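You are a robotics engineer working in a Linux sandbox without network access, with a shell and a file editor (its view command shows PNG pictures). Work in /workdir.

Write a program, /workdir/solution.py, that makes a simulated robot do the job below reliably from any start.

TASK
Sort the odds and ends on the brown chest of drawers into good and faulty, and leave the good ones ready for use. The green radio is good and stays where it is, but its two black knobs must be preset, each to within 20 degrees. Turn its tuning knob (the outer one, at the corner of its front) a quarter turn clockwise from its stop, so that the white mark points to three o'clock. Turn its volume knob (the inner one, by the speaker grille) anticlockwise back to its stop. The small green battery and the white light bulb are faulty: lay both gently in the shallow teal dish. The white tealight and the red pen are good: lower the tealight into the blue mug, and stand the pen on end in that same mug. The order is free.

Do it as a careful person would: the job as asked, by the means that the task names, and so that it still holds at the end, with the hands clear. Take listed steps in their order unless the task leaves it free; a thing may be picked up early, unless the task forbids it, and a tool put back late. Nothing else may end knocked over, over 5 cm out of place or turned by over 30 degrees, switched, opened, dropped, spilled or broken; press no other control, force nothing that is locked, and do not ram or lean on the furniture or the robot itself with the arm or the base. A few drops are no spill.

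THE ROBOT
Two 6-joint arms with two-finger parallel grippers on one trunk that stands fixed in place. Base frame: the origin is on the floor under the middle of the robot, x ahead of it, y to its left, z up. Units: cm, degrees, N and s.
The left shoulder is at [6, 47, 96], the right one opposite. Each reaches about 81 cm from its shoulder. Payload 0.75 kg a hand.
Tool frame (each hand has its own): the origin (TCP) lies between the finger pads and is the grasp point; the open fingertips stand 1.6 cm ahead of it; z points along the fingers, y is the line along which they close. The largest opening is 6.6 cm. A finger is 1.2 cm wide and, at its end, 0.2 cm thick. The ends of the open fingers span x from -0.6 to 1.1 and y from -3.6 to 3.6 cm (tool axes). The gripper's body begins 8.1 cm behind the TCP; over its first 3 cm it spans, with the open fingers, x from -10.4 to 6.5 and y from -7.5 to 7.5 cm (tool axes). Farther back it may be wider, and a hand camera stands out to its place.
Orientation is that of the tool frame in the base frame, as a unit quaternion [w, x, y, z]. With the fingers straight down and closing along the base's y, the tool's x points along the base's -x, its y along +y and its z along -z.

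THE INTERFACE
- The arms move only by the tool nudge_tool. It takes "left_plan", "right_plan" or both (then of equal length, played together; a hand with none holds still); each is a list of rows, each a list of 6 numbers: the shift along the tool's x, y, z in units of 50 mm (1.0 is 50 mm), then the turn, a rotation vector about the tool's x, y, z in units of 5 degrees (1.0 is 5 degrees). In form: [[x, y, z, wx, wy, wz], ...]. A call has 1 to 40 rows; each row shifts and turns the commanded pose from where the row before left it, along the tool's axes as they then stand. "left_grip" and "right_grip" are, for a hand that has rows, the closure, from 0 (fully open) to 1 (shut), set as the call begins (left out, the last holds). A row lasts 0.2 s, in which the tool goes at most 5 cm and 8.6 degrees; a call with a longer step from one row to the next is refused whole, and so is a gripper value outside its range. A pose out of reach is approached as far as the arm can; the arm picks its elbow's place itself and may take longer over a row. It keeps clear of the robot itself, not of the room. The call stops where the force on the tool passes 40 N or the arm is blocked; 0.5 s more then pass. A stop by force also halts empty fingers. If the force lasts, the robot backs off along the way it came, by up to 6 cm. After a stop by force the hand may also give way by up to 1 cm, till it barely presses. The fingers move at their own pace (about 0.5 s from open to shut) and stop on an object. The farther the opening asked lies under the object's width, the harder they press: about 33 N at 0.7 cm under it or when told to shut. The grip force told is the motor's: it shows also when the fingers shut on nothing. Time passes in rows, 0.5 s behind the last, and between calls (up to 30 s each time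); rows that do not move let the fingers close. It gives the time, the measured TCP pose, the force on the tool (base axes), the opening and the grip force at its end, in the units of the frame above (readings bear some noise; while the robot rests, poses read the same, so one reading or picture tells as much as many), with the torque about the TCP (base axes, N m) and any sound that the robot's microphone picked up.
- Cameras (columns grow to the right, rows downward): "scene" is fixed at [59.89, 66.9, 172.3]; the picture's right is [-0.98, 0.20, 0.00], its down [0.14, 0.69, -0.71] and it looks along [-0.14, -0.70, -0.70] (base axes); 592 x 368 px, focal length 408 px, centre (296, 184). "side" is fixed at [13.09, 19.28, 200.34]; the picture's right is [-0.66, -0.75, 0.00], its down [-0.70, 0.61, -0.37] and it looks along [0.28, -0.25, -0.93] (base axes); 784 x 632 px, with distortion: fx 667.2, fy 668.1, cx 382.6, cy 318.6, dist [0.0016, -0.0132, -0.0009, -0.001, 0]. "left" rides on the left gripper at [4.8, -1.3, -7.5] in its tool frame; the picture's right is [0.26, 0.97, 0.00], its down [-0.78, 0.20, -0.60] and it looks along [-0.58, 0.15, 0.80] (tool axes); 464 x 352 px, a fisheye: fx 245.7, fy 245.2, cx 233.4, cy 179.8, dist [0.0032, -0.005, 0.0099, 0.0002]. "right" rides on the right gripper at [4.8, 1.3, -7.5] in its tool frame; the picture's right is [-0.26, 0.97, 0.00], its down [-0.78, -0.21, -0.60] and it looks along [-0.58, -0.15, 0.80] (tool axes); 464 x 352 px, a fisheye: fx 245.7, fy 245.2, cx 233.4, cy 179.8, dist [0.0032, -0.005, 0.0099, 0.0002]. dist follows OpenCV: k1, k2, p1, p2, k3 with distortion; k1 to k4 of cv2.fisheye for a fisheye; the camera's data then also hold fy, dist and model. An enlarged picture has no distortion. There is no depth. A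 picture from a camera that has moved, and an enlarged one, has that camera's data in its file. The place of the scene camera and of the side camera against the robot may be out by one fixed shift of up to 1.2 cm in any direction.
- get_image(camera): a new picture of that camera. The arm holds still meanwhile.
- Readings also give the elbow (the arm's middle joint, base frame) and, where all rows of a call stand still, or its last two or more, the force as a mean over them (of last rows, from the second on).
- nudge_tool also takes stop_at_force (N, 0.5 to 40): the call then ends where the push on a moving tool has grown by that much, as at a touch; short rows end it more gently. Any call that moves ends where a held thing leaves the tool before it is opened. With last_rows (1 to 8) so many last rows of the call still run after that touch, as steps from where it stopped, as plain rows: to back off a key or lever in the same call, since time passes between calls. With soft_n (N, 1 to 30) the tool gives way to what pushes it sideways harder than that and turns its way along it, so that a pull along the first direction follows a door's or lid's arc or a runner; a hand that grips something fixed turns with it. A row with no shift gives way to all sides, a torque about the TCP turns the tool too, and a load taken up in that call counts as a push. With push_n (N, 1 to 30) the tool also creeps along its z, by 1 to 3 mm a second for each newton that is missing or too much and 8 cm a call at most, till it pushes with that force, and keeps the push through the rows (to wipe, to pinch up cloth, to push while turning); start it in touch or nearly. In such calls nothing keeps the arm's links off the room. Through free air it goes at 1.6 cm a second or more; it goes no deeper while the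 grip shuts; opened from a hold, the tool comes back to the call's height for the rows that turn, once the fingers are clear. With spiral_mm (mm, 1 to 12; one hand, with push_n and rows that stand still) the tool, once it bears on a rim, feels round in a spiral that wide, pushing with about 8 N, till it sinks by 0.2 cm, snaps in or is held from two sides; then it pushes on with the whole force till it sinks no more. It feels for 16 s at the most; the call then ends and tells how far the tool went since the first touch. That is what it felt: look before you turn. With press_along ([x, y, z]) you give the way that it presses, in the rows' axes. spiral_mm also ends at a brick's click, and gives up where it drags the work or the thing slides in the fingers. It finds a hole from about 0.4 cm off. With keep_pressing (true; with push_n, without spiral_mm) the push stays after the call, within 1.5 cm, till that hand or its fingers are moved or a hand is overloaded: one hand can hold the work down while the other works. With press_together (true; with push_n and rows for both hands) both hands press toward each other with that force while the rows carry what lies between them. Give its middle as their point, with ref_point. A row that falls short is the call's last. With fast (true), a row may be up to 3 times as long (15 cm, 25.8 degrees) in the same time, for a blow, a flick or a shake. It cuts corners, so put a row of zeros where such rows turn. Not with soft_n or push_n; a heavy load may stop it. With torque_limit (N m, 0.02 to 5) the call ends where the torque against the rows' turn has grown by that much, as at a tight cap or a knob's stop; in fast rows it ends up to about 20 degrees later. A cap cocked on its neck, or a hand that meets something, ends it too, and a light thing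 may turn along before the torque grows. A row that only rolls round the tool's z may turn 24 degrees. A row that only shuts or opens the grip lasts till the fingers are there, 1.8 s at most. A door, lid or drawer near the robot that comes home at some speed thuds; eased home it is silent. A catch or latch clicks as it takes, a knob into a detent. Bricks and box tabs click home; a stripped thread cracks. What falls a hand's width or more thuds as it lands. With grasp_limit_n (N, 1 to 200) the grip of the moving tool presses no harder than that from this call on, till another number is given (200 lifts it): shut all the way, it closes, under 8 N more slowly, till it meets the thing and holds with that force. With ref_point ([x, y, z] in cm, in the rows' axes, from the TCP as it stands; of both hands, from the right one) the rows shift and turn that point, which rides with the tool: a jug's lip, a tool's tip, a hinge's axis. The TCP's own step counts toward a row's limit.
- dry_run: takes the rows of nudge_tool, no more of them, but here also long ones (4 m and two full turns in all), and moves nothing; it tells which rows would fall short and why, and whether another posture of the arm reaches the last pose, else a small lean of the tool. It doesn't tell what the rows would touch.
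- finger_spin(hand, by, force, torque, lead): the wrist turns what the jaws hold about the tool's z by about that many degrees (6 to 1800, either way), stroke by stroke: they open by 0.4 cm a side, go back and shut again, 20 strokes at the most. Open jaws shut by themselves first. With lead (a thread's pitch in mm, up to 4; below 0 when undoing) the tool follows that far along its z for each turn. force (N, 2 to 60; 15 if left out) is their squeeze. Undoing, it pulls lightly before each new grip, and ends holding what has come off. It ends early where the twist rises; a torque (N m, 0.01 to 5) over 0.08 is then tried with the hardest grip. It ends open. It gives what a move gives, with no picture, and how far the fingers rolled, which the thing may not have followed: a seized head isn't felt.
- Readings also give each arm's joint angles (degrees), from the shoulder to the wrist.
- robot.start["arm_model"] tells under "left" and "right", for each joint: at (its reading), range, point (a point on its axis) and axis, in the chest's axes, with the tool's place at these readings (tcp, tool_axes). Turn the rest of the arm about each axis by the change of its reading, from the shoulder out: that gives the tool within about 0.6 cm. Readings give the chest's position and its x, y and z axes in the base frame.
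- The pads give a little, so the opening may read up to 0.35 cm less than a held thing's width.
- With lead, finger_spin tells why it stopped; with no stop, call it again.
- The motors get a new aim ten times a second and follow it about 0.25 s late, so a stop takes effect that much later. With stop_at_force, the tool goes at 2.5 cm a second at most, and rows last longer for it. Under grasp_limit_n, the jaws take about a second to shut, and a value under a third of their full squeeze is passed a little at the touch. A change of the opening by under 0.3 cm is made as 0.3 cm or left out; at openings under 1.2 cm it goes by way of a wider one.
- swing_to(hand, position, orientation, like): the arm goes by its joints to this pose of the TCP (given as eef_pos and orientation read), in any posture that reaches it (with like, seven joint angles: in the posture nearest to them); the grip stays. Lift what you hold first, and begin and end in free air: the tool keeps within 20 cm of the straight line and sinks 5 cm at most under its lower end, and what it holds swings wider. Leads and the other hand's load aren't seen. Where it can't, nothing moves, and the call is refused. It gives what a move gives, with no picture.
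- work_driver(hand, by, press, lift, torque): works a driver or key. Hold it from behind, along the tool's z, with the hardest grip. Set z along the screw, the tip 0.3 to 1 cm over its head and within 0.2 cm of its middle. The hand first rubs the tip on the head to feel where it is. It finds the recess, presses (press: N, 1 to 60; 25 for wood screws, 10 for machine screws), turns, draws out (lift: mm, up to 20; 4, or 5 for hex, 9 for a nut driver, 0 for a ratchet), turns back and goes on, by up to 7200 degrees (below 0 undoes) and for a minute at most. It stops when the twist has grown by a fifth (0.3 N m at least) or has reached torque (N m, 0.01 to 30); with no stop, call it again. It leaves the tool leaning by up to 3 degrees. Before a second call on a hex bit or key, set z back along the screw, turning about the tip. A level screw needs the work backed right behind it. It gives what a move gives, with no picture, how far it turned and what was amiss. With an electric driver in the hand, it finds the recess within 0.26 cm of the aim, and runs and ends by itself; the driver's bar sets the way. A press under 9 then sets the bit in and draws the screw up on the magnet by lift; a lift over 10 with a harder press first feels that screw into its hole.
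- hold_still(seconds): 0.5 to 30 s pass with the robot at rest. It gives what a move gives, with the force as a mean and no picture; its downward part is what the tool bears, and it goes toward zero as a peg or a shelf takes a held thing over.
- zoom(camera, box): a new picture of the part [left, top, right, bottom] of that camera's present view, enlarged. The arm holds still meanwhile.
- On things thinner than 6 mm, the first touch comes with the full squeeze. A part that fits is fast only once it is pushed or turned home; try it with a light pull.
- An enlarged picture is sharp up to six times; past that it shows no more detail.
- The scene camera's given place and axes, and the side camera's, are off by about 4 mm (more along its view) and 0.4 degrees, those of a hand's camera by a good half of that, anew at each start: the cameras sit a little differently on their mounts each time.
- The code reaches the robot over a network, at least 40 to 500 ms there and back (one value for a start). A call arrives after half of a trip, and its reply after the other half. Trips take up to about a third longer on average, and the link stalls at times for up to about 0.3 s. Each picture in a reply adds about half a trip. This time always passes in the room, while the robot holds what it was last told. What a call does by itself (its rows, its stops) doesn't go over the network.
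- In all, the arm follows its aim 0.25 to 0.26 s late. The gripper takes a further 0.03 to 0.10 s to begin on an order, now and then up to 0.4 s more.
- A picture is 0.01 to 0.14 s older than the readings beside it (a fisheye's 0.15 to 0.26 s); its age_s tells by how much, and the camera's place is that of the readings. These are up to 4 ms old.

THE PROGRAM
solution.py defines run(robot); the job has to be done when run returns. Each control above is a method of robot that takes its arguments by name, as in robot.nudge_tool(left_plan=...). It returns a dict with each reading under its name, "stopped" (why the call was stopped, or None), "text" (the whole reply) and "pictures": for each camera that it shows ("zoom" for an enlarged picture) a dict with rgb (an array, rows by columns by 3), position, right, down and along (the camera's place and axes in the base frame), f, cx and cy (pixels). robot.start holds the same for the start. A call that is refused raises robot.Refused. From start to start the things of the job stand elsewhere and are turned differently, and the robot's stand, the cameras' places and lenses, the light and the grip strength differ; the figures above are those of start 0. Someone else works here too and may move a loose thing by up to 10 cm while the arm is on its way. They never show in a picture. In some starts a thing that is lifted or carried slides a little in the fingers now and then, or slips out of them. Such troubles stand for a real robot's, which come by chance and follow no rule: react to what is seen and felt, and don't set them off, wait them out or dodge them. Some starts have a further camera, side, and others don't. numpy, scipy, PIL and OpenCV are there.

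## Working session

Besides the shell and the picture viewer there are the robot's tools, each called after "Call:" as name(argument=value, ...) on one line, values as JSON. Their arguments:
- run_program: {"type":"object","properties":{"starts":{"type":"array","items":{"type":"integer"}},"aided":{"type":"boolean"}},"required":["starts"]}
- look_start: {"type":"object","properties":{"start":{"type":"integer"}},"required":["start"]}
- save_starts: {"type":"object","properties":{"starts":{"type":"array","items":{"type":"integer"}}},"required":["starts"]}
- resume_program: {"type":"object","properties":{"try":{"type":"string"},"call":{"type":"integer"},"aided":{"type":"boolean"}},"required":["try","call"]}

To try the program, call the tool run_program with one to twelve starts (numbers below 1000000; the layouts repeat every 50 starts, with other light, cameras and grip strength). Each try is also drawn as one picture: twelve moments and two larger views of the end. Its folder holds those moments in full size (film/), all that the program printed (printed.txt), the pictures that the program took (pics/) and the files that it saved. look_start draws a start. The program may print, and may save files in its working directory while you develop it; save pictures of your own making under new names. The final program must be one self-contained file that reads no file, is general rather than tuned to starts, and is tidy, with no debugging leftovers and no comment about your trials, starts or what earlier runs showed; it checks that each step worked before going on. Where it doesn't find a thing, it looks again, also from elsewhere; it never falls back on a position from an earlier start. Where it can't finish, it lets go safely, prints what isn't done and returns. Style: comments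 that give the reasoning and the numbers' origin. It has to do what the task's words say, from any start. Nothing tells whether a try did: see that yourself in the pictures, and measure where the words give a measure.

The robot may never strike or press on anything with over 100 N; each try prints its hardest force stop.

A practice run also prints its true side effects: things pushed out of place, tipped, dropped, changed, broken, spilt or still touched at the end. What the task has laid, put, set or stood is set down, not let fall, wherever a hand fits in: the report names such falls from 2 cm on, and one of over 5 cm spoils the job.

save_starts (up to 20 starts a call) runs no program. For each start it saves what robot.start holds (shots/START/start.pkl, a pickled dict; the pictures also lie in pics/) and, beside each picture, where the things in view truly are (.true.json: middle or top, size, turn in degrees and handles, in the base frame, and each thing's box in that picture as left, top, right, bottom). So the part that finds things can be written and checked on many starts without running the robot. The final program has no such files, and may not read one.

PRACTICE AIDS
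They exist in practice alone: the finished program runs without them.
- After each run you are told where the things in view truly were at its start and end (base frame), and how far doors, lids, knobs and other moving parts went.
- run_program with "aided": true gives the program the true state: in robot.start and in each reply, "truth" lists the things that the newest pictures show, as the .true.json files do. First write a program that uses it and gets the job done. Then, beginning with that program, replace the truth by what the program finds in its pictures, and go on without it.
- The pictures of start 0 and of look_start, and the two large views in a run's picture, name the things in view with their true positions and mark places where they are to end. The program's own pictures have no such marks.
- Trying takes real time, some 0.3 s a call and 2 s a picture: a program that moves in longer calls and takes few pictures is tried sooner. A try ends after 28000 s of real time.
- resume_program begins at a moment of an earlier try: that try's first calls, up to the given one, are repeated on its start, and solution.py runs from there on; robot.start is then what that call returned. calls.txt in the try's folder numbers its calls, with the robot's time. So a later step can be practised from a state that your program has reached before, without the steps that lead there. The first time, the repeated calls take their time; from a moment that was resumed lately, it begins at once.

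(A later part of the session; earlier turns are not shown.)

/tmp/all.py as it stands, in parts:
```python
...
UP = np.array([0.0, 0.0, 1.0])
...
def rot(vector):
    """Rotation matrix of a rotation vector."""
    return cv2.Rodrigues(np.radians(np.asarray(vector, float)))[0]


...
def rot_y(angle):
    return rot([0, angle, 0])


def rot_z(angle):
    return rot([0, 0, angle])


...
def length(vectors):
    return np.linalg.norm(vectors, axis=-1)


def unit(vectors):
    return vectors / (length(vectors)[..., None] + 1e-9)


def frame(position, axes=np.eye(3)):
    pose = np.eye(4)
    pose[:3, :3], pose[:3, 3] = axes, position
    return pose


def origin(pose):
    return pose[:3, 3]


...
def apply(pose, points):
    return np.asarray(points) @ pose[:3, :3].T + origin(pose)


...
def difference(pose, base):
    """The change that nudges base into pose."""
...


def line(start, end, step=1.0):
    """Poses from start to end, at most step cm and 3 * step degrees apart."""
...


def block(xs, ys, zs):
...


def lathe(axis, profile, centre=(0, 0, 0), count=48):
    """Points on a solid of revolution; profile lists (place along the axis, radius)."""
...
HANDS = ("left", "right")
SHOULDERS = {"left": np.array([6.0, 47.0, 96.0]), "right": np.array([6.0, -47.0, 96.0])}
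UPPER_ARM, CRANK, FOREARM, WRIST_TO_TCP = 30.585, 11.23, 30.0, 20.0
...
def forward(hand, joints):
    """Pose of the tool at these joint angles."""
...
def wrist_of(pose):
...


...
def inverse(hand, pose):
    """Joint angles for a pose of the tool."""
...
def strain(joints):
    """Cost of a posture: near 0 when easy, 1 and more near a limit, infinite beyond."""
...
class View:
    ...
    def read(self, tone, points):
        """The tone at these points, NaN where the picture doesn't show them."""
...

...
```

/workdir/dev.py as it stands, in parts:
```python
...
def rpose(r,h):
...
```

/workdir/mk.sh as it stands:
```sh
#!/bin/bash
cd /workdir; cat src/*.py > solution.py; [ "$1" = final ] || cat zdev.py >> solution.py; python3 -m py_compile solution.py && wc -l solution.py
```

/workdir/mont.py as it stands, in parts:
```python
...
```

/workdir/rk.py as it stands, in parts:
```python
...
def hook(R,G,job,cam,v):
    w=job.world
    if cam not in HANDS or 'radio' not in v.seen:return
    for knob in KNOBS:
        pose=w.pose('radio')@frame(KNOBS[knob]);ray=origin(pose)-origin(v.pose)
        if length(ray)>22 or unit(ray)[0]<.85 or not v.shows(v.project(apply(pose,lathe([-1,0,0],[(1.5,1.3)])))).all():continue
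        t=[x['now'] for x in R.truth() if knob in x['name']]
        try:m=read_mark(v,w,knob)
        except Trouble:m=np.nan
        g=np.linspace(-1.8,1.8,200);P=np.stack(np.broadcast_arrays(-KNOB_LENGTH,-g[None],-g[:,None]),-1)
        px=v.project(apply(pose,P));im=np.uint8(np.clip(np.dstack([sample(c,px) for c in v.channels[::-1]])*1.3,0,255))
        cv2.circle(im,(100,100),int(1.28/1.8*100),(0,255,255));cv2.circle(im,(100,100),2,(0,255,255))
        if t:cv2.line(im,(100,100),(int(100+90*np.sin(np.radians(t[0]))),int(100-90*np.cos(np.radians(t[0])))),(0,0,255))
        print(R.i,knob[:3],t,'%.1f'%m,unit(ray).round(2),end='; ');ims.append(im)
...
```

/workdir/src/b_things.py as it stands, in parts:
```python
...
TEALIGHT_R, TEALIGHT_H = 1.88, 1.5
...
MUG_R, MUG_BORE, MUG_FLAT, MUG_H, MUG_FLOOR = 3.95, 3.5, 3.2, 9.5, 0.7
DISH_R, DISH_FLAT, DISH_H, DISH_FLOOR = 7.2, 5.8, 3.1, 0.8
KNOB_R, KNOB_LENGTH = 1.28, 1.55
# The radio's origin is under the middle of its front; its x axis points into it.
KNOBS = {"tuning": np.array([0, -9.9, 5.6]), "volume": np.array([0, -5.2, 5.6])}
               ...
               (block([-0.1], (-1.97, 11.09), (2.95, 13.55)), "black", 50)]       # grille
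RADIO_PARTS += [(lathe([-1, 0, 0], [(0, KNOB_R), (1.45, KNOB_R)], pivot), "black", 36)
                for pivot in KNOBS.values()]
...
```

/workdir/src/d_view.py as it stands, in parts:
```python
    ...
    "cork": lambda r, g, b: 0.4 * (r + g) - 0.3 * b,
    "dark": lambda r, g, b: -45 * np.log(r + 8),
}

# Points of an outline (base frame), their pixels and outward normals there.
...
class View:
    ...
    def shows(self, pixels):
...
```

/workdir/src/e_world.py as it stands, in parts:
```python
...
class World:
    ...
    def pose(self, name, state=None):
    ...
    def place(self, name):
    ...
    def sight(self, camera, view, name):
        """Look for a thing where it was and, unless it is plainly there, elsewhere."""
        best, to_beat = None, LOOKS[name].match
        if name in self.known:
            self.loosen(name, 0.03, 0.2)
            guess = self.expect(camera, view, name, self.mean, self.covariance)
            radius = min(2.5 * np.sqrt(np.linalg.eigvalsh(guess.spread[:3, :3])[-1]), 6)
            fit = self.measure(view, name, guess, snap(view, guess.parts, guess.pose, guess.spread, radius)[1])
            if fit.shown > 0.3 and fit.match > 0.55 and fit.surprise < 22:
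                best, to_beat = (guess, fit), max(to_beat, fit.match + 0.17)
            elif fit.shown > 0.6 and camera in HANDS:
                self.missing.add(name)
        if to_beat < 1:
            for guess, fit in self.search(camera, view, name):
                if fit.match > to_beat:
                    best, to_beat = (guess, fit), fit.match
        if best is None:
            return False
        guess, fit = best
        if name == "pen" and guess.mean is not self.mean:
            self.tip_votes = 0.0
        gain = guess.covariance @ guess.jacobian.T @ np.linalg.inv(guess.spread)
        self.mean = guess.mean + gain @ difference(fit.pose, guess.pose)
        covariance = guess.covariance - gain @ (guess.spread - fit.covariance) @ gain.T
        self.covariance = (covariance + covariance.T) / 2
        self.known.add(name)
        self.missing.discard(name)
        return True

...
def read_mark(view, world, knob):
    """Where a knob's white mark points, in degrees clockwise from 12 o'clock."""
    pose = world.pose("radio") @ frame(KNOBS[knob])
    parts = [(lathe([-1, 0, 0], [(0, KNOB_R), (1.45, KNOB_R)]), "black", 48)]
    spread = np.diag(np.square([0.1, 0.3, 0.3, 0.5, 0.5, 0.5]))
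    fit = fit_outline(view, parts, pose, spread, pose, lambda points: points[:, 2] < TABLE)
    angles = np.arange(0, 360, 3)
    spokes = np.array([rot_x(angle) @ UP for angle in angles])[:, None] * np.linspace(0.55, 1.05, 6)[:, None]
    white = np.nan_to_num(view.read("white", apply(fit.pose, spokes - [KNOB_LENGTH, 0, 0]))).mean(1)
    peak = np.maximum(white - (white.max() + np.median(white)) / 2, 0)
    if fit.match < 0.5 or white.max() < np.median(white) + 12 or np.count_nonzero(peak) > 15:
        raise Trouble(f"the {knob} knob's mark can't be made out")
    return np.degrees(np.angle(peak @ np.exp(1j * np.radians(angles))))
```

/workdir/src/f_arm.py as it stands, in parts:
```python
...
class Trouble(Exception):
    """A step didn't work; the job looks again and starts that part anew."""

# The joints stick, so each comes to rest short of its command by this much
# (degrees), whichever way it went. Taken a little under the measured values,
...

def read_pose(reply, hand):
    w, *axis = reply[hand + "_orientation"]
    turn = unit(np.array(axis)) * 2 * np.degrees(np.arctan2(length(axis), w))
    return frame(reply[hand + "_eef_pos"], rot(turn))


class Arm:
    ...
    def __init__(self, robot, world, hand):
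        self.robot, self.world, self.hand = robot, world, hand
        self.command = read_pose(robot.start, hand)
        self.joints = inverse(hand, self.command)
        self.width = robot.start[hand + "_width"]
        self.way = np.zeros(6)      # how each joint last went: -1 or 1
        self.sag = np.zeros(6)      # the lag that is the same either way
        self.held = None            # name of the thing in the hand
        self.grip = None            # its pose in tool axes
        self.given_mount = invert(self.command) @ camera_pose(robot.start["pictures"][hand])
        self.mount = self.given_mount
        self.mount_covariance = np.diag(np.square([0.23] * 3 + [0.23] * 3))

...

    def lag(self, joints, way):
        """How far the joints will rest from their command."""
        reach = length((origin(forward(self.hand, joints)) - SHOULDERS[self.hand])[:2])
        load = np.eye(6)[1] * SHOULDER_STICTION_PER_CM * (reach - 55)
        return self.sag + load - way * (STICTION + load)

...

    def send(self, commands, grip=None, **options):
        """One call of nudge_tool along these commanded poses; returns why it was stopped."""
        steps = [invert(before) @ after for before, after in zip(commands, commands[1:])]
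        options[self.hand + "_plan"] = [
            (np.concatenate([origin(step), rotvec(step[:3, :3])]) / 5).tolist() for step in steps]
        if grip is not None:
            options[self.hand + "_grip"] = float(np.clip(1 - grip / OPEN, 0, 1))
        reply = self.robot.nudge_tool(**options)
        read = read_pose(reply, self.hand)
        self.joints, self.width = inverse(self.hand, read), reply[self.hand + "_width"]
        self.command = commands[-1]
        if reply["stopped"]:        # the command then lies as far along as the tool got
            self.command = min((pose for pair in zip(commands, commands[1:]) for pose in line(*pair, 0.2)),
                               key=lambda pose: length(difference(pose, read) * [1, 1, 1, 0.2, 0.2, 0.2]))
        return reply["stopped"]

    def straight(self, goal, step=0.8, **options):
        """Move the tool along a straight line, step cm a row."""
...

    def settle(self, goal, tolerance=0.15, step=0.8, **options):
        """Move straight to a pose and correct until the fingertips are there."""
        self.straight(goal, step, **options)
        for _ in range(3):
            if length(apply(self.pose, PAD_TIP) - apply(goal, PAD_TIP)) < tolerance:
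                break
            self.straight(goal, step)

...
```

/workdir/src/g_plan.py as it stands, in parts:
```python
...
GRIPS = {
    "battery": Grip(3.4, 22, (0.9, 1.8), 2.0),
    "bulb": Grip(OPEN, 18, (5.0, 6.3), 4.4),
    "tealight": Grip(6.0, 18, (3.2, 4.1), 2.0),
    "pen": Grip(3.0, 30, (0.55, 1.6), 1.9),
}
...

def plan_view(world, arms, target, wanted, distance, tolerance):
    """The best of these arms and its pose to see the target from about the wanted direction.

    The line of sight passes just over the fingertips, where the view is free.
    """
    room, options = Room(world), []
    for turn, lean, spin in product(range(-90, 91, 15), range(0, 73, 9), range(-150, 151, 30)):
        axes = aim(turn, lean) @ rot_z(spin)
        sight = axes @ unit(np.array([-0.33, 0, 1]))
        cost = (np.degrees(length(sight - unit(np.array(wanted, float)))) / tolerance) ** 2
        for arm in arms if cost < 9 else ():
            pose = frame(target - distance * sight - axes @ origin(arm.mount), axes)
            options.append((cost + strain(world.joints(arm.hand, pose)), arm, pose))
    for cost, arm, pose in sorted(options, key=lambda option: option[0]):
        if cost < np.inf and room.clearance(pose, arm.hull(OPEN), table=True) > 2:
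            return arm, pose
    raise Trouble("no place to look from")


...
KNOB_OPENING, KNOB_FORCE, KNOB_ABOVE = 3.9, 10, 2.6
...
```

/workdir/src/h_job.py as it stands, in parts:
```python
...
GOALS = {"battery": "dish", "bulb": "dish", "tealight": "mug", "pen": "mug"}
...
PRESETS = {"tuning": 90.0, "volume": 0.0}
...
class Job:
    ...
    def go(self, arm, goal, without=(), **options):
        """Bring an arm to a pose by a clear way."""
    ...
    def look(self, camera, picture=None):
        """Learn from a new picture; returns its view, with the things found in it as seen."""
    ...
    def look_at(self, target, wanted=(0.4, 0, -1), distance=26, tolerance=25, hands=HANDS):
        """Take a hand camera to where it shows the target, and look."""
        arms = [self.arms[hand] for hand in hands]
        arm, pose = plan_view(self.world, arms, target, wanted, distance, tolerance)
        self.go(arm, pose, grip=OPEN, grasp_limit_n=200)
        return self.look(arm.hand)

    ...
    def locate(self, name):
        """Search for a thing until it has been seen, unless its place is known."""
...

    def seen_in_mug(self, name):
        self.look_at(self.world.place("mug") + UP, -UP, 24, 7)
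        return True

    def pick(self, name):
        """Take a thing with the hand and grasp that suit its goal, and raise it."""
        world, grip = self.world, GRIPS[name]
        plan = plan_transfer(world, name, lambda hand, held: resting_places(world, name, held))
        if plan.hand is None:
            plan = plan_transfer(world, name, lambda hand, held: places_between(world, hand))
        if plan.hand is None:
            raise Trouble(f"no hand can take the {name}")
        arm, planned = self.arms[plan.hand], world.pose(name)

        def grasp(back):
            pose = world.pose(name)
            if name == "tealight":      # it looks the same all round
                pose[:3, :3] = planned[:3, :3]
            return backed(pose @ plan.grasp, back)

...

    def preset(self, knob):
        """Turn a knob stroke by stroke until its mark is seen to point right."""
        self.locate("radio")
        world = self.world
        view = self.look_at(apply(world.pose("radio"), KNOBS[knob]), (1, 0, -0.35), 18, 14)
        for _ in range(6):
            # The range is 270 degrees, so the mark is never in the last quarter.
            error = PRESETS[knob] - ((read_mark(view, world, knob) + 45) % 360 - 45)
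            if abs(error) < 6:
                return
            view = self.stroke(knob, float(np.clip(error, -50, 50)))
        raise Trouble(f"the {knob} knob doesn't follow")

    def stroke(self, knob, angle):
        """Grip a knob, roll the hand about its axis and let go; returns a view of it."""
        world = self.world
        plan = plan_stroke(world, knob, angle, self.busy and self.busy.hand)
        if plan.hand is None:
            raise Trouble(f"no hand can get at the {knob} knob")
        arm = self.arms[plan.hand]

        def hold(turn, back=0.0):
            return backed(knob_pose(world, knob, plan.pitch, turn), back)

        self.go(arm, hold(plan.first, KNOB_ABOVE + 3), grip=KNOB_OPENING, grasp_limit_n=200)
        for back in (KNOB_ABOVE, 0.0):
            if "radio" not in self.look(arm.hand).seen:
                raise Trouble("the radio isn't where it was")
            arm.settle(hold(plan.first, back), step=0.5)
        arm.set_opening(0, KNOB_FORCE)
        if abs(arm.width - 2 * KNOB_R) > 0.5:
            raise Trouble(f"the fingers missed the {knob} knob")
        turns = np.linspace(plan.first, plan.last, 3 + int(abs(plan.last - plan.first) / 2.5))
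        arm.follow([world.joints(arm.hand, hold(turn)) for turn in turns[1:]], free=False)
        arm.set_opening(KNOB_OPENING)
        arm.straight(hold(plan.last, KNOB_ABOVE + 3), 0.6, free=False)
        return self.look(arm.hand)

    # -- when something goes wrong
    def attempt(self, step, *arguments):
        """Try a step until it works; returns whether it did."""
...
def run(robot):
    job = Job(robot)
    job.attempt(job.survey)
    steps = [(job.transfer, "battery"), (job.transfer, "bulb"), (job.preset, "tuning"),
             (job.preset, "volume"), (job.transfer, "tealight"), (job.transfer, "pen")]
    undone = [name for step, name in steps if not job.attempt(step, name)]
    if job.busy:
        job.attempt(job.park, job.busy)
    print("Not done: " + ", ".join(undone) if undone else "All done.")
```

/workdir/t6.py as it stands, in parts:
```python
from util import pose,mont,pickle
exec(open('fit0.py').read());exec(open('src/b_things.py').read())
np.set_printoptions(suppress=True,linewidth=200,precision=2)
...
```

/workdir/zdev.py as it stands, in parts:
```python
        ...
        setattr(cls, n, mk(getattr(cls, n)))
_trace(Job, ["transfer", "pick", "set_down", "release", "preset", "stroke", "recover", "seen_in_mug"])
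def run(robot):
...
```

View /workdir/v/a.png

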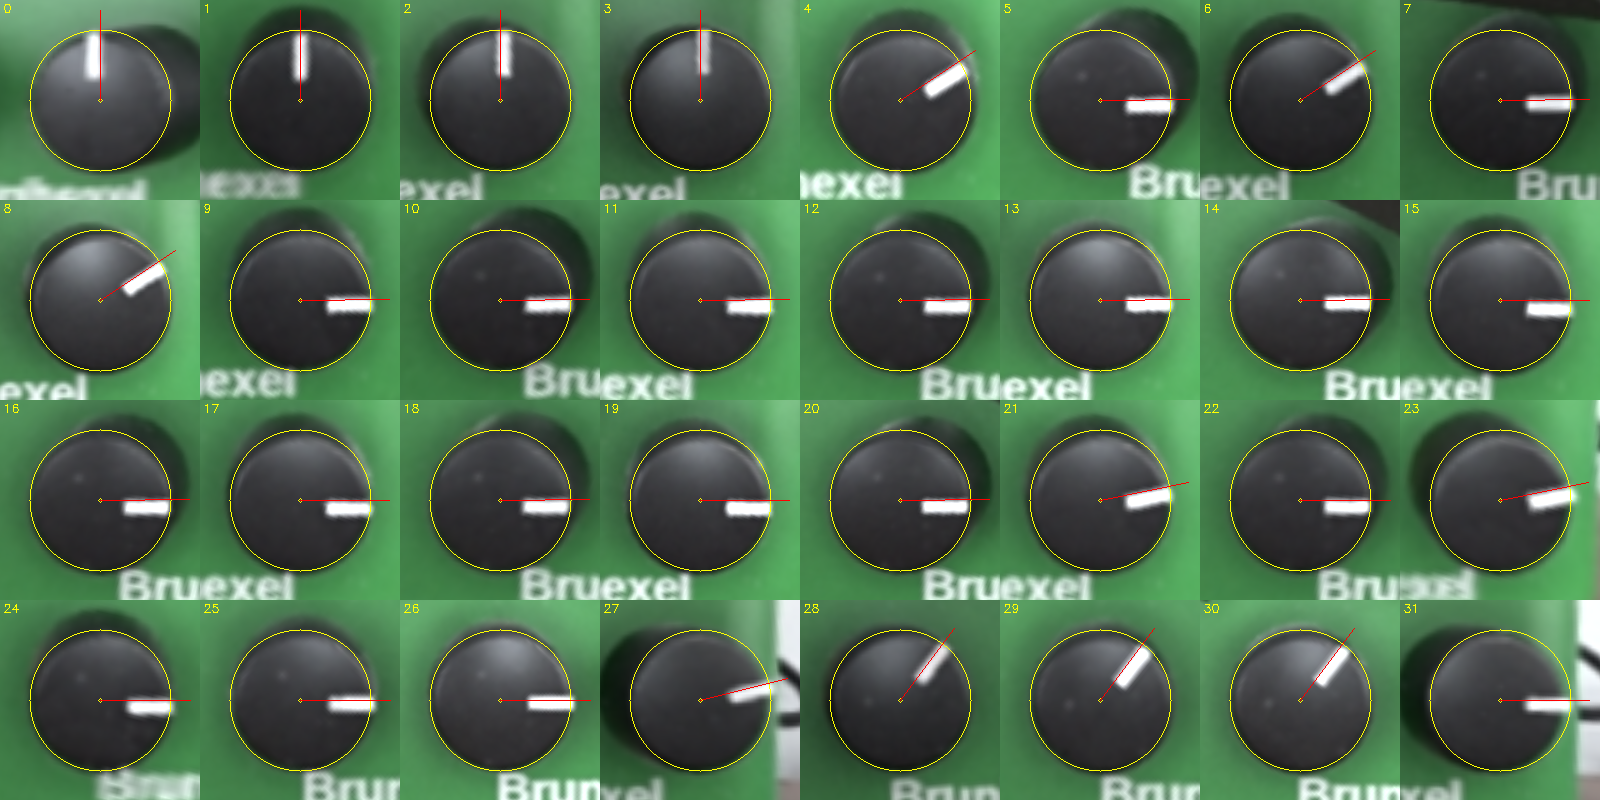

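```bash
cd /workdir && cat > lagfit.py <<'E'
exec(open('dev.py').read())
def torques(h,q):
    # gravity lever (cm) about each joint for unit masses at elbow, wrist, hand
    def pts(q):
        T=forward(h,q);el=SHOULDERS[h]+UPPER_ARM*(rot_z(q[0])@rot_y(q[1]+CRANK))[:,2]
        return np.array([el[2],wrist_of(T)[2],T[2,2],T[2,0]])
    return np.array([(pts(q+.01*e)-pts(q))/np.radians(.01) for e in np.eye(6)])
D=[]
for f in sorted(glob.glob('runs/*/log.pkl')):
    if f<'runs/004' or '005' in f or '006' in f:continue
    L=pickle.load(open(f,'rb'));L=[(x[0],x[-2],x[-1]) for x in L];st=L[0][2]
    cmd={h:rpose(st,h) for h in HANDS};q={h:inverse(h,cmd[h]) for h in HANDS}
    for i,(n,a,r) in enumerate(L):
        if n!='nudge_tool' or isinstance(r,str):continue
        if r['stopped']:break
        for h in HANDS:
            if h+'_plan' not in a:continue
            C=[inverse(h,cmd[h])]
            for row in a[h+'_plan']:
                row=np.array(row)*5;cmd[h]=cmd[h]@frame(row[:3],rot(row[3:]));C.append(inverse(h,cmd[h]))
            q1=inverse(h,rpose(r,h));C=np.array(C)
            # play model to find the last way
            way=np.zeros(6);far=q[h].copy();last=np.zeros(6)
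            d=q1-q[h];mono=np.abs(C[-1]-np.where(d>0,C[1:].max(0),C[1:].min(0)))<.15
            held=0.5<r[h+'_grasp_force']
            D.append((f,h,i,q1,q1-C[-1],np.sign(d)*(np.abs(d)>.35)*mono,held,torques(h,q1),np.abs(d)));q[h]=q1
for j in range(6):
    S=[d for d in D if d[5][j] and not d[6]];y=np.array([d[4][j] for d in S]);w=np.array([d[5][j] for d in S]);T=np.array([d[7][j] for d in S])
    g=-(T@[0.0,1,8,0]) if j<3 else -T[:,2]*20
    if j==1:g=-(T@[.6,1,5,0])
    X=np.c_[np.ones(len(y)),g/50,w,w*np.abs(g)/50];c=np.linalg.lstsq(X,y,rcond=None)[0]
    X2=np.c_[np.ones(len(y)),T/50,w,w[:,None]*T/50];c2=np.linalg.lstsq(X2,y,rcond=1e-6)[0]
    print(j,len(y),'std raw',y.std().round(2),'way only',(y-X[:,[0,2]]@np.linalg.lstsq(X[:,[0,2]],y,rcond=None)[0]).std().round(2),'model',(y-X@c).std().round(2),c,'full',(y-X2@c2).std().round(2),c2)
    for key in sorted({(d[0],d[1]) for d in S}):
        m=np.array([(d[0],d[1])==key for d in S]);cc=np.linalg.lstsq(X[m][:,[0,2]],(y-X@c)[m],rcond=None)[0]
        print('   ',key[0][5:15],key[1][0],cc.round(2),((y-X@c)[m]-X[m][:,[0,2]]@cc).std().round(2),end=';')
    print()
import matplotlib
E
sed -i '$d' lagfit.py; python3 lagfit.py
```

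```text
0 225 std raw 0.45 way only 0.45 model 0.45 [-1.82e-02  7.25e+10 -5.23e-02 -3.24e+10] full 0.45 [-0.02  0.   -0.    0.   -0.   -0.05  0.    0.   -0.   -0.  ]
    004_start1 l [ 0.19 -0.04] 0.29;    004_start1 r [-0.31 -0.11] 0.33;    004_start4 l [ 0.35 -0.01] 0.36;    004_start4 r [-0.19 -0.04] 0.33;    004_start7 l [ 0.17 -0.04] 0.31;    004_start7 r [-0.28 -0.06] 0.34;    007_start4 l [0.47 0.21] 0.59;    007_start4 r [-0.19 -0.05] 0.35;
1 247 std raw 1.15 way only 0.43 model 0.23 [-0.64  1.01 -0.64 -0.5 ] full 0.22 [ 0.93 -3.23  1.71 -6.4   3.72  0.38 -1.2   2.26 -9.31  0.39]
    004_start1 l [ 0.06 -0.15] 0.19;    004_start1 r [-0.01  0.03] 0.18;    004_start4 l [-0.22 -0.03] 0.19;    004_start4 r [-0.06  0.06] 0.18;    004_start7 l [-0.03  0.01] 0.23;    004_start7 r [ 0.01 -0.05] 0.18;    007_start4 l [ 0.12 -0.18] 0.23;    007_start4 r [0.08 0.09] 0.2;
2 238 std raw 0.62 way only 0.37 model 0.37 [ 1.26 -1.72 -1.29  1.24] full 0.35 [  0.05   0.    -0.05   4.91   9.19   1.55   0.     3.89 -13.84  10.58]
    004_start1 l [-0.02 -0.15] 0.3;    004_start1 r [-0.05 -0.  ] 0.3;    004_start4 l [ 0.35 -0.13] 0.2;    004_start4 r [0.04 0.01] 0.36;    004_start7 l [ 0.08 -0.04] 0.4;    004_start7 r [-0.16 -0.03] 0.32;    007_start4 l [-0.13  0.04] 0.4;    007_start4 r [-0.05  0.08] 0.35;
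3 246 std raw 0.55 way only 0.54 model 0.54 [ 0.1   0.43 -0.08 -0.32] full 0.53 [ 0.1  -0.   -0.   -4.89  6.08 -0.12  0.   -0.    0.4   1.25]
    004_start1 l [-0.42 -0.1 ] 0.4;    004_start1 r [ 0.48 -0.18] 0.42;    004_start4 l [-0.42 -0.04] 0.43;    004_start4 r [ 0.09 -0.02] 0.37;    004_start7 l [-0.33 -0.03] 0.36;    004_start7 r [ 0.33 -0.07] 0.32;    007_start4 l [-0.49 -0.11] 0.48;    007_start4 r [0.28 0.16] 0.34;
4 237 std raw 0.4 way only 0.28 model 0.27 [-0.06  1.08 -0.33  0.66] full 0.27 [ -0.03  -0.     0.   -23.37  -3.31  -0.23   0.     0.    -5.03  -5.55]
    004_start1 l [-0.02 -0.06] 0.23;    004_start1 r [ 0.11 -0.03] 0.21;    004_start4 l [-0.07 -0.07] 0.24;    004_start4 r [-0.07 -0.09] 0.22;    004_start7 l [-0.01 -0.04] 0.31;    004_start7 r [ 0.14 -0.02] 0.27;    007_start4 l [0.14 0.13] 0.27;    007_start4 r [-0.07  0.09] 0.2;
5 256 std raw 0.53 way only 0.51 model 0.51 [-4.37e-02 -2.20e+11 -1.26e-01 -2.90e+11] full 0.51 [ -0.05   0.    -0.     0.   -15.26  -0.13   0.     0.    -0.     9.22]
    004_start1 l [0.35 0.01] 0.27;    004_start1 r [-0.26 -0.08] 0.38;    004_start4 l [ 0.41 -0.1 ] 0.5;    004_start4 r [-0.18 -0.05] 0.4;    004_start7 l [ 0.05 -0.06] 0.34;    004_start7 r [-0.17 -0.15] 0.38;    007_start4 l [0.58 0.05] 0.58;    007_start4 r [-0.24  0.1 ] 0.46;
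```

```bash
cd /workdir && python3 - <<'E'
exec(open('dev.py').read())
L=pickle.load(open('runs/007_start4/log.pkl','rb'));st=L[0][2]
cmd={h:rpose(st,h) for h in HANDS}
for i,(n,a,r) in enumerate(L):
    if n!='nudge_tool':continue
    for h in HANDS:
        if h+'_plan' not in a:continue
        for row in a[h+'_plan']:
            row=np.array(row)*5;cmd[h]=cmd[h]@frame(row[:3],rot(row[3:]))
        j=np.array(r[h+'_joint angles'])[[0,1,3,4,5,6]]
        if i<14 or 124<i<134 or i>157 and i%3==0:print(i,h[0],j,(inverse(h,rpose(r,h))-j).round(1),(j-inverse(h,cmd[h])).round(1),r['chest position'],difference(rpose(r,h),cmd[h]).round(1))
E
```

```text
1 l [ -1.5 -23.4  98.8   0.9 105.6  -1.6] [ 3.1  0.  -0.  -1.8  0.   3.3] [-1.6  0.5  0.   0.7 -0.1 -1.8] [-0.01, -0.01, 95.99] [ 0.2  0.2 -0.2 -1.1  0.5 -0.3]
2 r [ -1.2 -23.3  98.7   0.6 105.7  -1.2] [ 0.   0.   0.   0.1  0.  -0. ] [-1.1  0.6 -0.1  0.6  0.  -1. ] [-0.01, -0.01, 95.99] [ 0.2 -0.2 -0.2  0.7  0.6  0.1]
5 l [21.9 -9.3 89.9  1.5 90.  -8. ] [-43.9  -0.    0.1  -2.9  -0.   15.9] [ 44.6  -0.6   0.2   2.2   0.4 -15.5] [-0.01, -0.01, 95.99] [-0.3  0.3  0.2 -0.6  0.2  0.1]
7 l [40.4  4.9 74.3 -1.8 91.7 10.5] [-80.8  -0.   -0.    3.6   0.  -21. ] [81.2 -1.1  0.8 -4.   0.  21.5] [-0.01, -0.01, 95.99] [-0.3  0.5  0.3 -0.4  0.  -0.1]
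9 l [45.7 16.8 60.1  9.5 87.4 61.4] [ -91.4   -0.     0.   -18.9    0.  -122.8] [ 91.8  -0.9   0.6  18.8   0.3 123.4] [-0.01, -0.01, 95.99] [-0.1  0.5  0.4 -0.  -0.1 -0.3]
11 l [ -2.6 -23.   98.3   1.8 105.4  -1.9] [ 5.2 -0.  -0.  -3.6 -0.   3.7] [-3.5  0.8  0.1  2.2 -0.6 -2.5] [-0.01, -0.01, 95.99] [ 0.4  0.2 -0.3 -1.4  0.1  0.2]
12 r [21.7 -9.4 90.6  2.2 89.7 -8.1] [ 0.   0.  -0.  -0.1 -0.  -0. ] [-0.7 -0.5  0.6  0.6  0.2 -0.3] [-0.01, -0.01, 95.99] [-0.2 -0.3 -0.1  0.3  0.5 -0.2]
125 r [ 51.   39.5  80.1 -94.2  34.9 142.3] [ 0.   0.   0.1 -0.2  0.1  0.2] [ 0.1 -0.3  0.3 -0.   0.1  0.4] [-0.01, -0.01, 95.99] [-0.2  0.   0.1  0.3  0.  -0.1]
126 r [ 50.7  38.   80.8 -94.   34.3 141.5] [ 0.  -0.1  0.1 -0.2  0.1  0.3] [ 0.   2.  -0.3 -0.1 -0.   0.2] [-0.01, -0.01, 95.99] [ 0.   0.1 -1.9 -1.   1.  -0. ]
127 r [ 50.7  39.3  80.1 -93.4  34.3 141.3] [-0.  -0.   0.  -0.1  0.1  0.1] [-0.1 -0.3  0.3  0.4 -0.1 -0.1] [-0.01, -0.01, 95.99] [-0.  -0.2  0.1  0.2  0.2 -0.2]
128 r [ 50.8  38.1  80.4 -93.9  34.2 141.6] [-0.  -0.   0.1 -0.2  0.1  0.1] [-0.2  2.  -0.8  0.9 -0.2 -0.6] [-0.01, -0.01, 95.99] [ 0.3 -0.  -1.9 -1.1  1.3 -0.3]
130 r [ 49.2  43.9  74.  -92.2  32.8 138.6] [-0.  -0.1  0.1 -0.1  0.   0.1] [ 0.1 -0.   0.1  0.2  0.1 -0.1] [-0.01, -0.01, 95.99] [-0.  -0.1  0.   0.   0.1 -0.1]
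131 r [ 49.1  42.5  74.  -91.6  32.4 138.2] [ 0.  -0.  -0.   0.1  0.1 -0. ] [-0.   2.2 -0.   0.7 -0.3 -0.4] [-0.01, -0.01, 95.99] [-0.  -0.  -2.6 -1.5  1.8 -0. ]
132 r [ 49.1  43.6  74.2 -93.1  32.6 139.2] [ 0.  -0.1  0.1 -0.1  0.2  0.2] [-0.  -0.3 -0.7  0.2 -0.7 -0.2] [-0.01, -0.01, 95.99] [ 0.1  0.4  0.8  0.9 -0.4  0.5]
133 r [ 49.1  42.8  74.1 -91.4  33.  137.9] [ 0.1 -0.1  0.1 -0.2 -0.1  0.3] [-0.   2.3  0.2  0.4 -0.4 -0.3] [-0.01, -0.01, 95.99] [-0.2  0.  -2.9 -1.7  1.9  0.3]
162 l [59.5 47.8 52.6 -0.2 49.8  1.5] [-118.9   -0.1    0.1    0.2   -0.    -2.9] [118.9  -0.6   0.5  -0.9  -0.    3.9] [-0.01, -0.01, 95.99] [-0.2  0.   0.4 -0.3  0.1 -0.7]
165 l [59.5 47.6 52.9 -0.1 49.4  1.6] [-119.    -0.     0.1    0.2   -0.1   -3.2] [118.9  -0.9   0.9  -0.2  -0.2   3.1] [-0.01, -0.01, 95.99] [-0.1  0.2  0.4 -0.1 -0.1 -0. ]
168 l [59.5 49.4 50.9 -0.6 50.   1.6] [-119.    -0.    -0.     1.2    0.1   -3.3] [118.9  -0.4   0.   -1.1   0.3   3.2] [-0.01, -0.01, 95.99] [-0.   0.1  0.4  0.1 -0.1  0. ]
171 l [ 18.9  35.4  56.   24.8  66.3 -48.5] [-37.8  -0.1   0.1 -49.6  -0.1  97.1] [ 37.8   2.3  -0.8  49.    0.3 -97.1] [-0.01, -0.01, 95.99] [ 0.3 -0.3 -1.8 -0.   1.8 -0. ]
174 l [ 19.7  37.6  54.1  21.9  68.2 -47.1] [-39.4  -0.   -0.  -43.8  -0.   94. ] [ 39.6  -0.1  -0.9  43.2   0.6 -94.3] [-0.01, -0.01, 95.99] [ 0.1 -0.1  0.7 -0.8 -0.2  0.2]
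177 l [ 19.8  38.   58.1  22.2  64.2 -48.7] [-39.6  -0.    0.1 -44.5  -0.1  97.5] [ 39.7  -0.1  -0.9  43.9   0.5 -97.1] [-0.01, -0.01, 95.99] [ 0.2 -0.1  0.7 -0.7 -0.5 -0.2]
180 l [ 21.9  31.1  54.4  11.5  80.7 111.5] [ -43.8    0.    -0.1  -23.     0.1 -223. ] [ 44.1   2.   -0.4  22.2   0.  223.5] [-0.01, -0.01, 95.99] [ 0.3 -0.1 -1.6 -0.   1.8 -0.3]
183 l [ 61.1  30.5  75.8 -33.7  82.2 -70.6] [-122.2    0.    -0.    67.3    0.   141.2] [ 122.2    1.3   -0.9  -67.4   -0.  -141.2] [-0.01, -0.01, 95.99] [ 0.2 -0.3 -0.7  0.3  0.2  0.1]
189 l [ 56.7  34.1  82.5 -35.1  72.5 -68. ] [-113.4    0.    -0.    70.2    0.1  136. ] [ 113.    -0.6   -0.9  -70.4    0.7 -135.6] [-0.03, -0.02, 95.99] [-0.1 -0.5  0.9 -0.6 -0.4 -0.3]
192 l [ 56.7  31.7  81.6 -34.6  75.1 -70.1] [-113.4   -0.1    0.    69.2   -0.1  140.1] [ 113.3    1.8    0.1  -69.3   -0.  -140.2] [-0.01, -0.01, 95.99] [-0.2  0.1 -1.5  1.4  1.1 -0. ]
198 l [ 14.1  24.8  61.   38.2  64.1 -52.4] [-28.1  -0.1   0.1 -76.5  -0.1 104.9] [  28.7    2.3    0.2   75.1    0.7 -104.2] [-0.01, -0.01, 95.99] [ 0.4  0.1 -2.3 -0.3  2.8 -0.4]
201 l [ 14.5  27.   76.   45.2  51.4 -65.5] [-29.   -0.   -0.  -90.3   0.1 130.9] [  29.     0.1   -1.4   90.2    1.1 -131.2] [-0.01, -0.01, 95.99] [ 0.1 -0.3  0.8 -0.5 -0.2 -0.7]
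204 l [ 14.   27.2  77.5  47.1  50.1 -67.5] [-28.   -0.    0.  -94.4  -0.1 135. ] [  28.5   -0.4   -0.6   93.1    0.7 -134.4] [-0.01, -0.01, 95.99] [ 0.2  0.1  1.  -1.2 -0.6 -0.1]
207 l [  6.6  15.9  82.4  45.8  60.  -67.9] [-13.1  -0.    0.1 -91.8  -0.  135.8] [  13.3    2.2   -0.8   90.8    0.3 -135.4] [-0.01, -0.01, 95.99] [ 0.6 -0.1 -1.3 -0.6  1.5 -0.2]
210 l [  6.5  15.9  82.5  45.9  60.  -68. ] [-13.   -0.1   0.1 -91.8  -0.  135.9] [  13.2    2.2   -0.7   90.9    0.3 -135.5] [-0.01, -0.01, 95.99] [ 0.5 -0.1 -1.3 -0.6  1.5 -0.1]
```

```bash
cd /workdir && cat >> lagfit.py <<'E'
S=[d for d in D if d[5][1] and not d[6]];y=np.array([d[4][1] for d in S]);w=np.array([d[5][1] for d in S])
r=np.array([length((wrist_of(forward(d[1],d[3]))-SHOULDERS[d[1]])[:2]) for d in S])
for s in(1,-1):
    c=np.polyfit(r[w==s]-45,y[w==s],1);print('shoulder',s,c.round(4),(y[w==s]-np.polyval(c,r[w==s]-45)).std())
for j in range(6):
    S=[d for d in D if d[5][j] and not d[6]];y=np.array([d[4][j] for d in S]);w=np.array([d[5][j] for d in S]);print(j,y[w>0].mean().round(2),y[w<0].mean().round(2))
E
python3 lagfit.py | tail -8
```

```text
shoulder 1 [ 0.02 -0.7 ] 0.2412950233220793
shoulder -1 [0.05 1.7 ] 0.23006401519467792
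0 -0.07 0.04
1 -0.73 1.41
2 -0.33 0.68
3 0.0 0.24
4 -0.3 0.27
5 -0.18 0.09
```

```bash
cd /workdir && sed -i 's/c.round(4)/"%.4f %.2f"%tuple(c)/' lagfit.py && python3 lagfit.py | grep shoulder; python3 - <<'E'
p='src/f_arm.py';s=open(p).read()
a=s.index('# The joints stick');b=s.index('def read_pose')
s=s[:a]+'''# The joints stick, so each comes to rest short of its command. These are the
# readings less the commands (degrees) after moving down and after moving up,
# fitted to 250 moves. The shoulder's grow with the wrist's reach beyond 45 cm.
LAG = np.array([[0.05, 1.65, 0.6, 0.2, 0.25, 0.1], [-0.05, -0.65, -0.3, 0.0, -0.25, -0.15]])
SHOULDER_LAG_PER_CM = np.array([0.048, 0.018])


'''+s[b:]
s=s.replace('''        self.way = np.zeros(6)      # how each joint last went: -1 or 1
        self.sag = np.zeros(6)      # the lag that is the same either way
''','''        self.way = np.ones(6)       # how each joint last went: -1 or 1
        self.lags = LAG.copy()      # kept up to date from each move
''')
a=s.index('    def lag(');b=s.index('    def send(')
s=s[:a]+'''    def lag(self, joints):
        """How far the joints will rest from their command, going the way they go now."""
        lags = self.lags.copy()
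        reach = length((wrist_of(forward(self.hand, joints)) - SHOULDERS[self.hand])[:2])
        lags[:, 1] += SHOULDER_LAG_PER_CM * (reach - 45)
        return np.where(self.way > 0, lags[1], lags[0])

    def follow(self, path, free=True, **options):
        """Run through these joint angles, a row or so for each.

        The lag is learnt only from free moves, not where the tool bears on something.
        """
        start, furthest, commands = self.joints, self.joints, [self.command]
        for joints in path:
            self.way = np.where((joints - furthest) * self.way < -0.12, -self.way, self.way)  # 1 mm
            furthest = np.where((joints - furthest) * self.way > 0, joints, furthest)
            commands += line(commands[-1], forward(self.hand, joints - self.lag(joints)), 2.7)
        commands.append(commands[-1])
        for first in range(0, len(commands) - 1, 40):
            stopped = self.send(commands[first:first + 41], **options)
            if stopped:
                break
        if self.held and self.width < GRIPS[self.held].widths[0]:
            raise Trouble(f"the {self.held} slipped out of the hand")
        if stopped:
            raise Trouble(f"the {self.hand} arm was stopped: {stopped}")
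        if free:
            self.learn_lag(self.joints - start)

    def learn_lag(self, travel):
        """Take over most of what the last move showed; the rest is noise."""
        excess = self.joints - inverse(self.hand, self.command) - self.lag(self.joints)
        # A joint that hasn't moved tells only that it needs a harder push.
        excess = np.clip(excess, -1.5, 1.5) * ((np.abs(travel) > 0.2) | (excess * self.way < 0))
        # A new posture changes the load, which shifts the lag for the other way too.
        other = 0.4 * min(np.abs(travel).max() / 20, 1)
        self.lags += excess * np.where([self.way < 0, self.way > 0], 0.75, other)

'''+s[b:]
s=s.replace('''    def settle(self, goal, tolerance=0.15, step=0.8, **options):''','''    def settle(self, goal, tolerance=0.2, step=0.8, **options):''')
open(p,'w').write(s)

p='src/e_world.py';s=open(p).read()
s=s.replace("spokes - [KNOB_LENGTH, 0, 0]","spokes - [MARK_HEIGHT, 0, 0]")
s=s.replace('''            elif fit.shown > 0.6 and camera in HANDS:
''','''            elif fit.shown > 0.6 and camera in HANDS and unit(origin(view.pose) - self.place(name))[2] > 0.6:
''')
s+='''

def find_tealight_in_mug(view, world):
    """The tealight's offset from the mug's middle, and how plainly it shows.

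    Little light gets down there, but its top is still brighter than the floor round it.
    """
    offsets = block(np.arange(-1.6, 1.7, 0.1), np.arange(-1.6, 1.7, 0.1), [0])
    offsets = offsets[length(offsets) < 1.65]
    ring = lathe(UP, [(0, 1)], count=36)
    middles = (world.place("mug") + (MUG_FLOOR + TEALIGHT_H) * UP + offsets)[:, None]
    inner, outer = middles + ring * (TEALIGHT_R - 0.15), middles + ring * (TEALIGHT_R + 0.2)
    steps = np.clip(view.read("dark", outer) - view.read("dark", inner), -15, 25)
    steps[~through_rim(view, world, outer, -0.2)] = np.nan
    scores = np.nansum(steps, 1) / np.maximum(np.isfinite(steps).sum(1), len(ring) / 2)
    return offsets[scores.argmax()], scores.max()


def pen_area_in_mug(view, world):
    """How much red (cm2) shows within the mug's rim; the barrel is far redder than wood."""
    cells = np.arange(-MUG_BORE, MUG_BORE, 0.1)
    points = block(cells, cells, [MUG_H])
    points = world.place("mug") + points[length(points[:, :2]) < MUG_BORE]
    return np.sum(view.read("redness", points) > 1.55) * 0.1 ** 2


def through_rim(view, world, points, margin):
    """Which of these points in the mug can be seen through its opening."""
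    rim, rays = world.place("mug") + MUG_H * UP, origin(view.pose) - points
    crossings = points + rays * ((rim - points)[..., 2:] / rays[..., 2:])
    return length(crossings - rim) < MUG_BORE + margin
'''
open(p,'w').write(s)

p='src/d_view.py';s=open(p).read()
s=s.replace('''    "dark": lambda r, g, b: -45 * np.log(r + 8),
''','''    "dark": lambda r, g, b: -45 * np.log(r + 8),
    "redness": lambda r, g, b: (r + 8) / (np.maximum(g, b) + 8),
''')
open(p,'w').write(s)
p='src/b_things.py';s=open(p).read()
s=s.replace("KNOB_R, KNOB_LENGTH = 1.28, 1.55","KNOB_R, KNOB_LENGTH, MARK_HEIGHT = 1.28, 1.45, 1.85").replace("(1.45, KNOB_R)","(KNOB_LENGTH, KNOB_R)")
open(p,'w').write(s)
p='src/e_world.py';s=open(p).read()
s=s.replace("(1.45, KNOB_R)","(KNOB_LENGTH, KNOB_R)");open(p,'w').write(s)

p='src/h_job.py';s=open(p).read()
a=s.index('    def seen_in_mug');b=s.index('    def pick(')
s=s[:a]+'''    def seen_in_mug(self, name):
        """Look into the mug from above, and from a second place before giving up."""
        world = self.world
        for wanted, further in ((-UP, 0), ((0.25, 0, -1), 3)):
            distance = (24 if name == "tealight" else 30) + further
            view = self.look_at(world.place("mug") + UP, wanted, distance, 11)
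            if name == "pen":
                print("AREA", pen_area_in_mug(view, world))
                if pen_area_in_mug(view, world) > 0.5:
                    return True
            else:
                offset, plainness = find_tealight_in_mug(view, world)
                print("RING", offset, plainness)
                if plainness > 6:
                    world.tealight_in_mug = offset
                    return True
        return False

'''+s[b:]
a=s.index('    def preset(');b=s.index('    def stroke(')
s=s[:a]+'''    def preset_knobs(self):
        """Turn the knobs stroke by stroke until one look shows both marks pointing right."""
        self.locate("radio")
        world = self.world
        for _ in range(10):
            between = apply(world.pose("radio"), np.mean(list(KNOBS.values()), 0))
            hands = [self.busy.hand] if self.busy and self.busy.hand == "right" else HANDS
            view = self.look_at(between, (1, 0, -0.3), 19, 14, hands)
            # The knobs' range is 270 degrees, so a mark is never deep in the last quarter.
            errors = {knob: PRESETS[knob] - (read_mark(view, world, knob) + 45) % 360 + 45 for knob in KNOBS}
            wrong = [knob for knob in KNOBS if abs(errors[knob]) > 7]
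            if not wrong:
                return
            self.stroke(wrong[0], float(np.clip(errors[wrong[0]], -52, 52)))
        raise Trouble("the knobs don't follow")

'''+s[b:]
s=s.replace('''            hands = [self.busy.hand] if self.busy and self.busy.hand == "right" else HANDS
            view = self.look_at(between, (1, 0, -0.3), 19, 14, hands)
''','''            view = self.look_at(between, (1, 0, -0.3), 19, 14)
''')
s=s.replace('''        for back in (KNOB_ABOVE, 0.0):
            if "radio" not in self.look(arm.hand).seen:
                raise Trouble("the radio isn't where it was")
            arm.settle(hold(plan.first, back), step=0.5)
''','''        for back in (KNOB_ABOVE, 1.4):      # the last leaves the tips just before the knob
            if "radio" not in self.look(arm.hand).seen:
                raise Trouble("the radio isn't where it was")
            arm.settle(hold(plan.first, back), 0.25, 0.5)
        arm.straight(hold(plan.first), 0.4, free=False)
''')
s=s.replace('''        """Grip a knob, roll the hand about its axis and let go; returns a view of it."""''','''        """Grip a knob, roll the hand about its axis and let go."""''')
s=s.replace('''0.6, free=False)
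        return self.look(arm.hand)
''','''0.6, free=False)
''')
s=s.replace('''        arm, pose = plan_view(self.world, arms, target, wanted, distance, tolerance)''','''        arm, pose = plan_view(self.world, arms, self.busy, target, wanted, distance, tolerance)''')
s=s.replace('''    steps = [(job.transfer, "battery"), (job.transfer, "bulb"), (job.preset, "tuning"),
             (job.preset, "volume"), (job.transfer, "tealight"), (job.transfer, "pen")]
    undone = [name for step, name in steps if not job.attempt(step, name)]
''','''    undone = [name for name in GOALS if not job.attempt(job.transfer, name)]
    if not job.attempt(job.preset_knobs):
        undone.append("knobs")
''')
open(p,'w').write(s)
p='src/g_plan.py';s=open(p).read()
s=s.replace("def plan_view(world, arms, target,","def plan_view(world, arms, busy, target,")
s=s.replace("options.append((cost + strain(world.joints(arm.hand, pose)), arm, pose))","options.append((cost + strain(world.joints(arm.hand, pose)) + 0.8 * (arm is not busy), arm, pose))")
open(p,'w').write(s)
E
sed -i 's/"preset", /"preset_knobs", /' zdev.py; sed -i 's/-KNOB_LENGTH/-MARK_HEIGHT/' rk.py; python3 rk.py 007_start4 | head -1
```

```text
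shoulder 1 0.0158 -0.70 0.2412950233220793
shoulder -1 0.0513 1.70 0.23006401519467792
21 tun [0.0] 5.2 [ 0.85  0.51 -0.11]; 60 tun [0.0] -0.2 [ 0.95  0.03 -0.31]; 62 tun [0.0] -1.8 [ 0.97 -0.19 -0.17]; 66 tun [0.0] -2.7 [ 0.98 -0.15 -0.1 ]; 76 tun [56.6] 57.1 [ 0.96  0.02 -0.29]; 76 vol [89.8] 89.3 [ 0.91  0.3  -0.28]; 78 tun [56.6] 55.8 [ 0.97 -0.11 -0.23]; 78 vol [89.8] 86.7 [ 0.95  0.19 -0.23]; 80 tun [56.6] 55.4 [ 0.98 -0.13 -0.15]; 88 tun [89.6] 89.5 [ 0.95 -0.02 -0.3 ]; 88 vol [89.9] 89.2 [ 0.92  0.26 -0.29]; 90 tun [89.6] 89.9 [ 0.96 -0.05 -0.26]; 90 vol [89.9] 89.5 [ 0.94  0.24 -0.26]; 93 tun [89.6] 89.9 [ 0.98 -0.06 -0.18]; 93 vol [89.9] 88.3 [ 0.94  0.29 -0.18]; 103 tun [90.5] 91.9 [ 0.97 -0.06 -0.24]; 103 vol [89.9] 90.5 [ 0.94  0.23 -0.24]; 105 tun [90.5] 91.4 [ 0.97 -0.04 -0.26]; 105 vol [89.9] 90.2 [ 0.94  0.25 -0.25]; 110 tun [90.5] 91.3 [ 0.97 -0.06 -0.22]; 110 vol [89.9] 89.7 [ 0.93  0.28 -0.21]; 120 tun [78.5] 79.1 [ 0.97 -0.07 -0.24]; 120 vol [90.0] 90.2 [ 0.95  0.22 -0.24]; 122 tun [78.5] 77.6 [ 0.93 -0.26 -0.27]; 122 vol [90.0] 90.6 [ 0.96 -0.   -0.28]; 124 vol [90.0] 90.8 [ 0.98  0.02 -0.2 ]; 129 vol [90.0] 91.9 [ 0.99 -0.03 -0.16]; 139 tun [76.4] 75.7 [ 0.92 -0.38 -0.1 ]; 139 vol [37.2] 37.5 [ 0.99 -0.11 -0.11]; 141 vol [37.2] 38.6 [ 0.98  0.   -0.18]; 146 vol [37.2] 38.1 [ 0.99 -0.03 -0.13]; 156 tun [90.2] 90.0 [ 0.93 -0.36 -0.11]; 156 vol [0.0] -0.3 [ 0.99 -0.08 -0.12]; Trouble: no place to look from.
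```

```bash
cd /workdir && sed -i 's/1.28, 1.45, 1.85/1.28, 1.45, 1.82/' src/b_things.py && sed -i 's/0.05, 1.65, 0.6/0.05, 1.7, 0.6/; s/-0.05, -0.65, -0.3/-0.05, -0.7, -0.3/; s/\[0.048, 0.018\]/[0.051, 0.016]/' src/f_arm.py && ./mk.sh
```

```text
1645 solution.py
```

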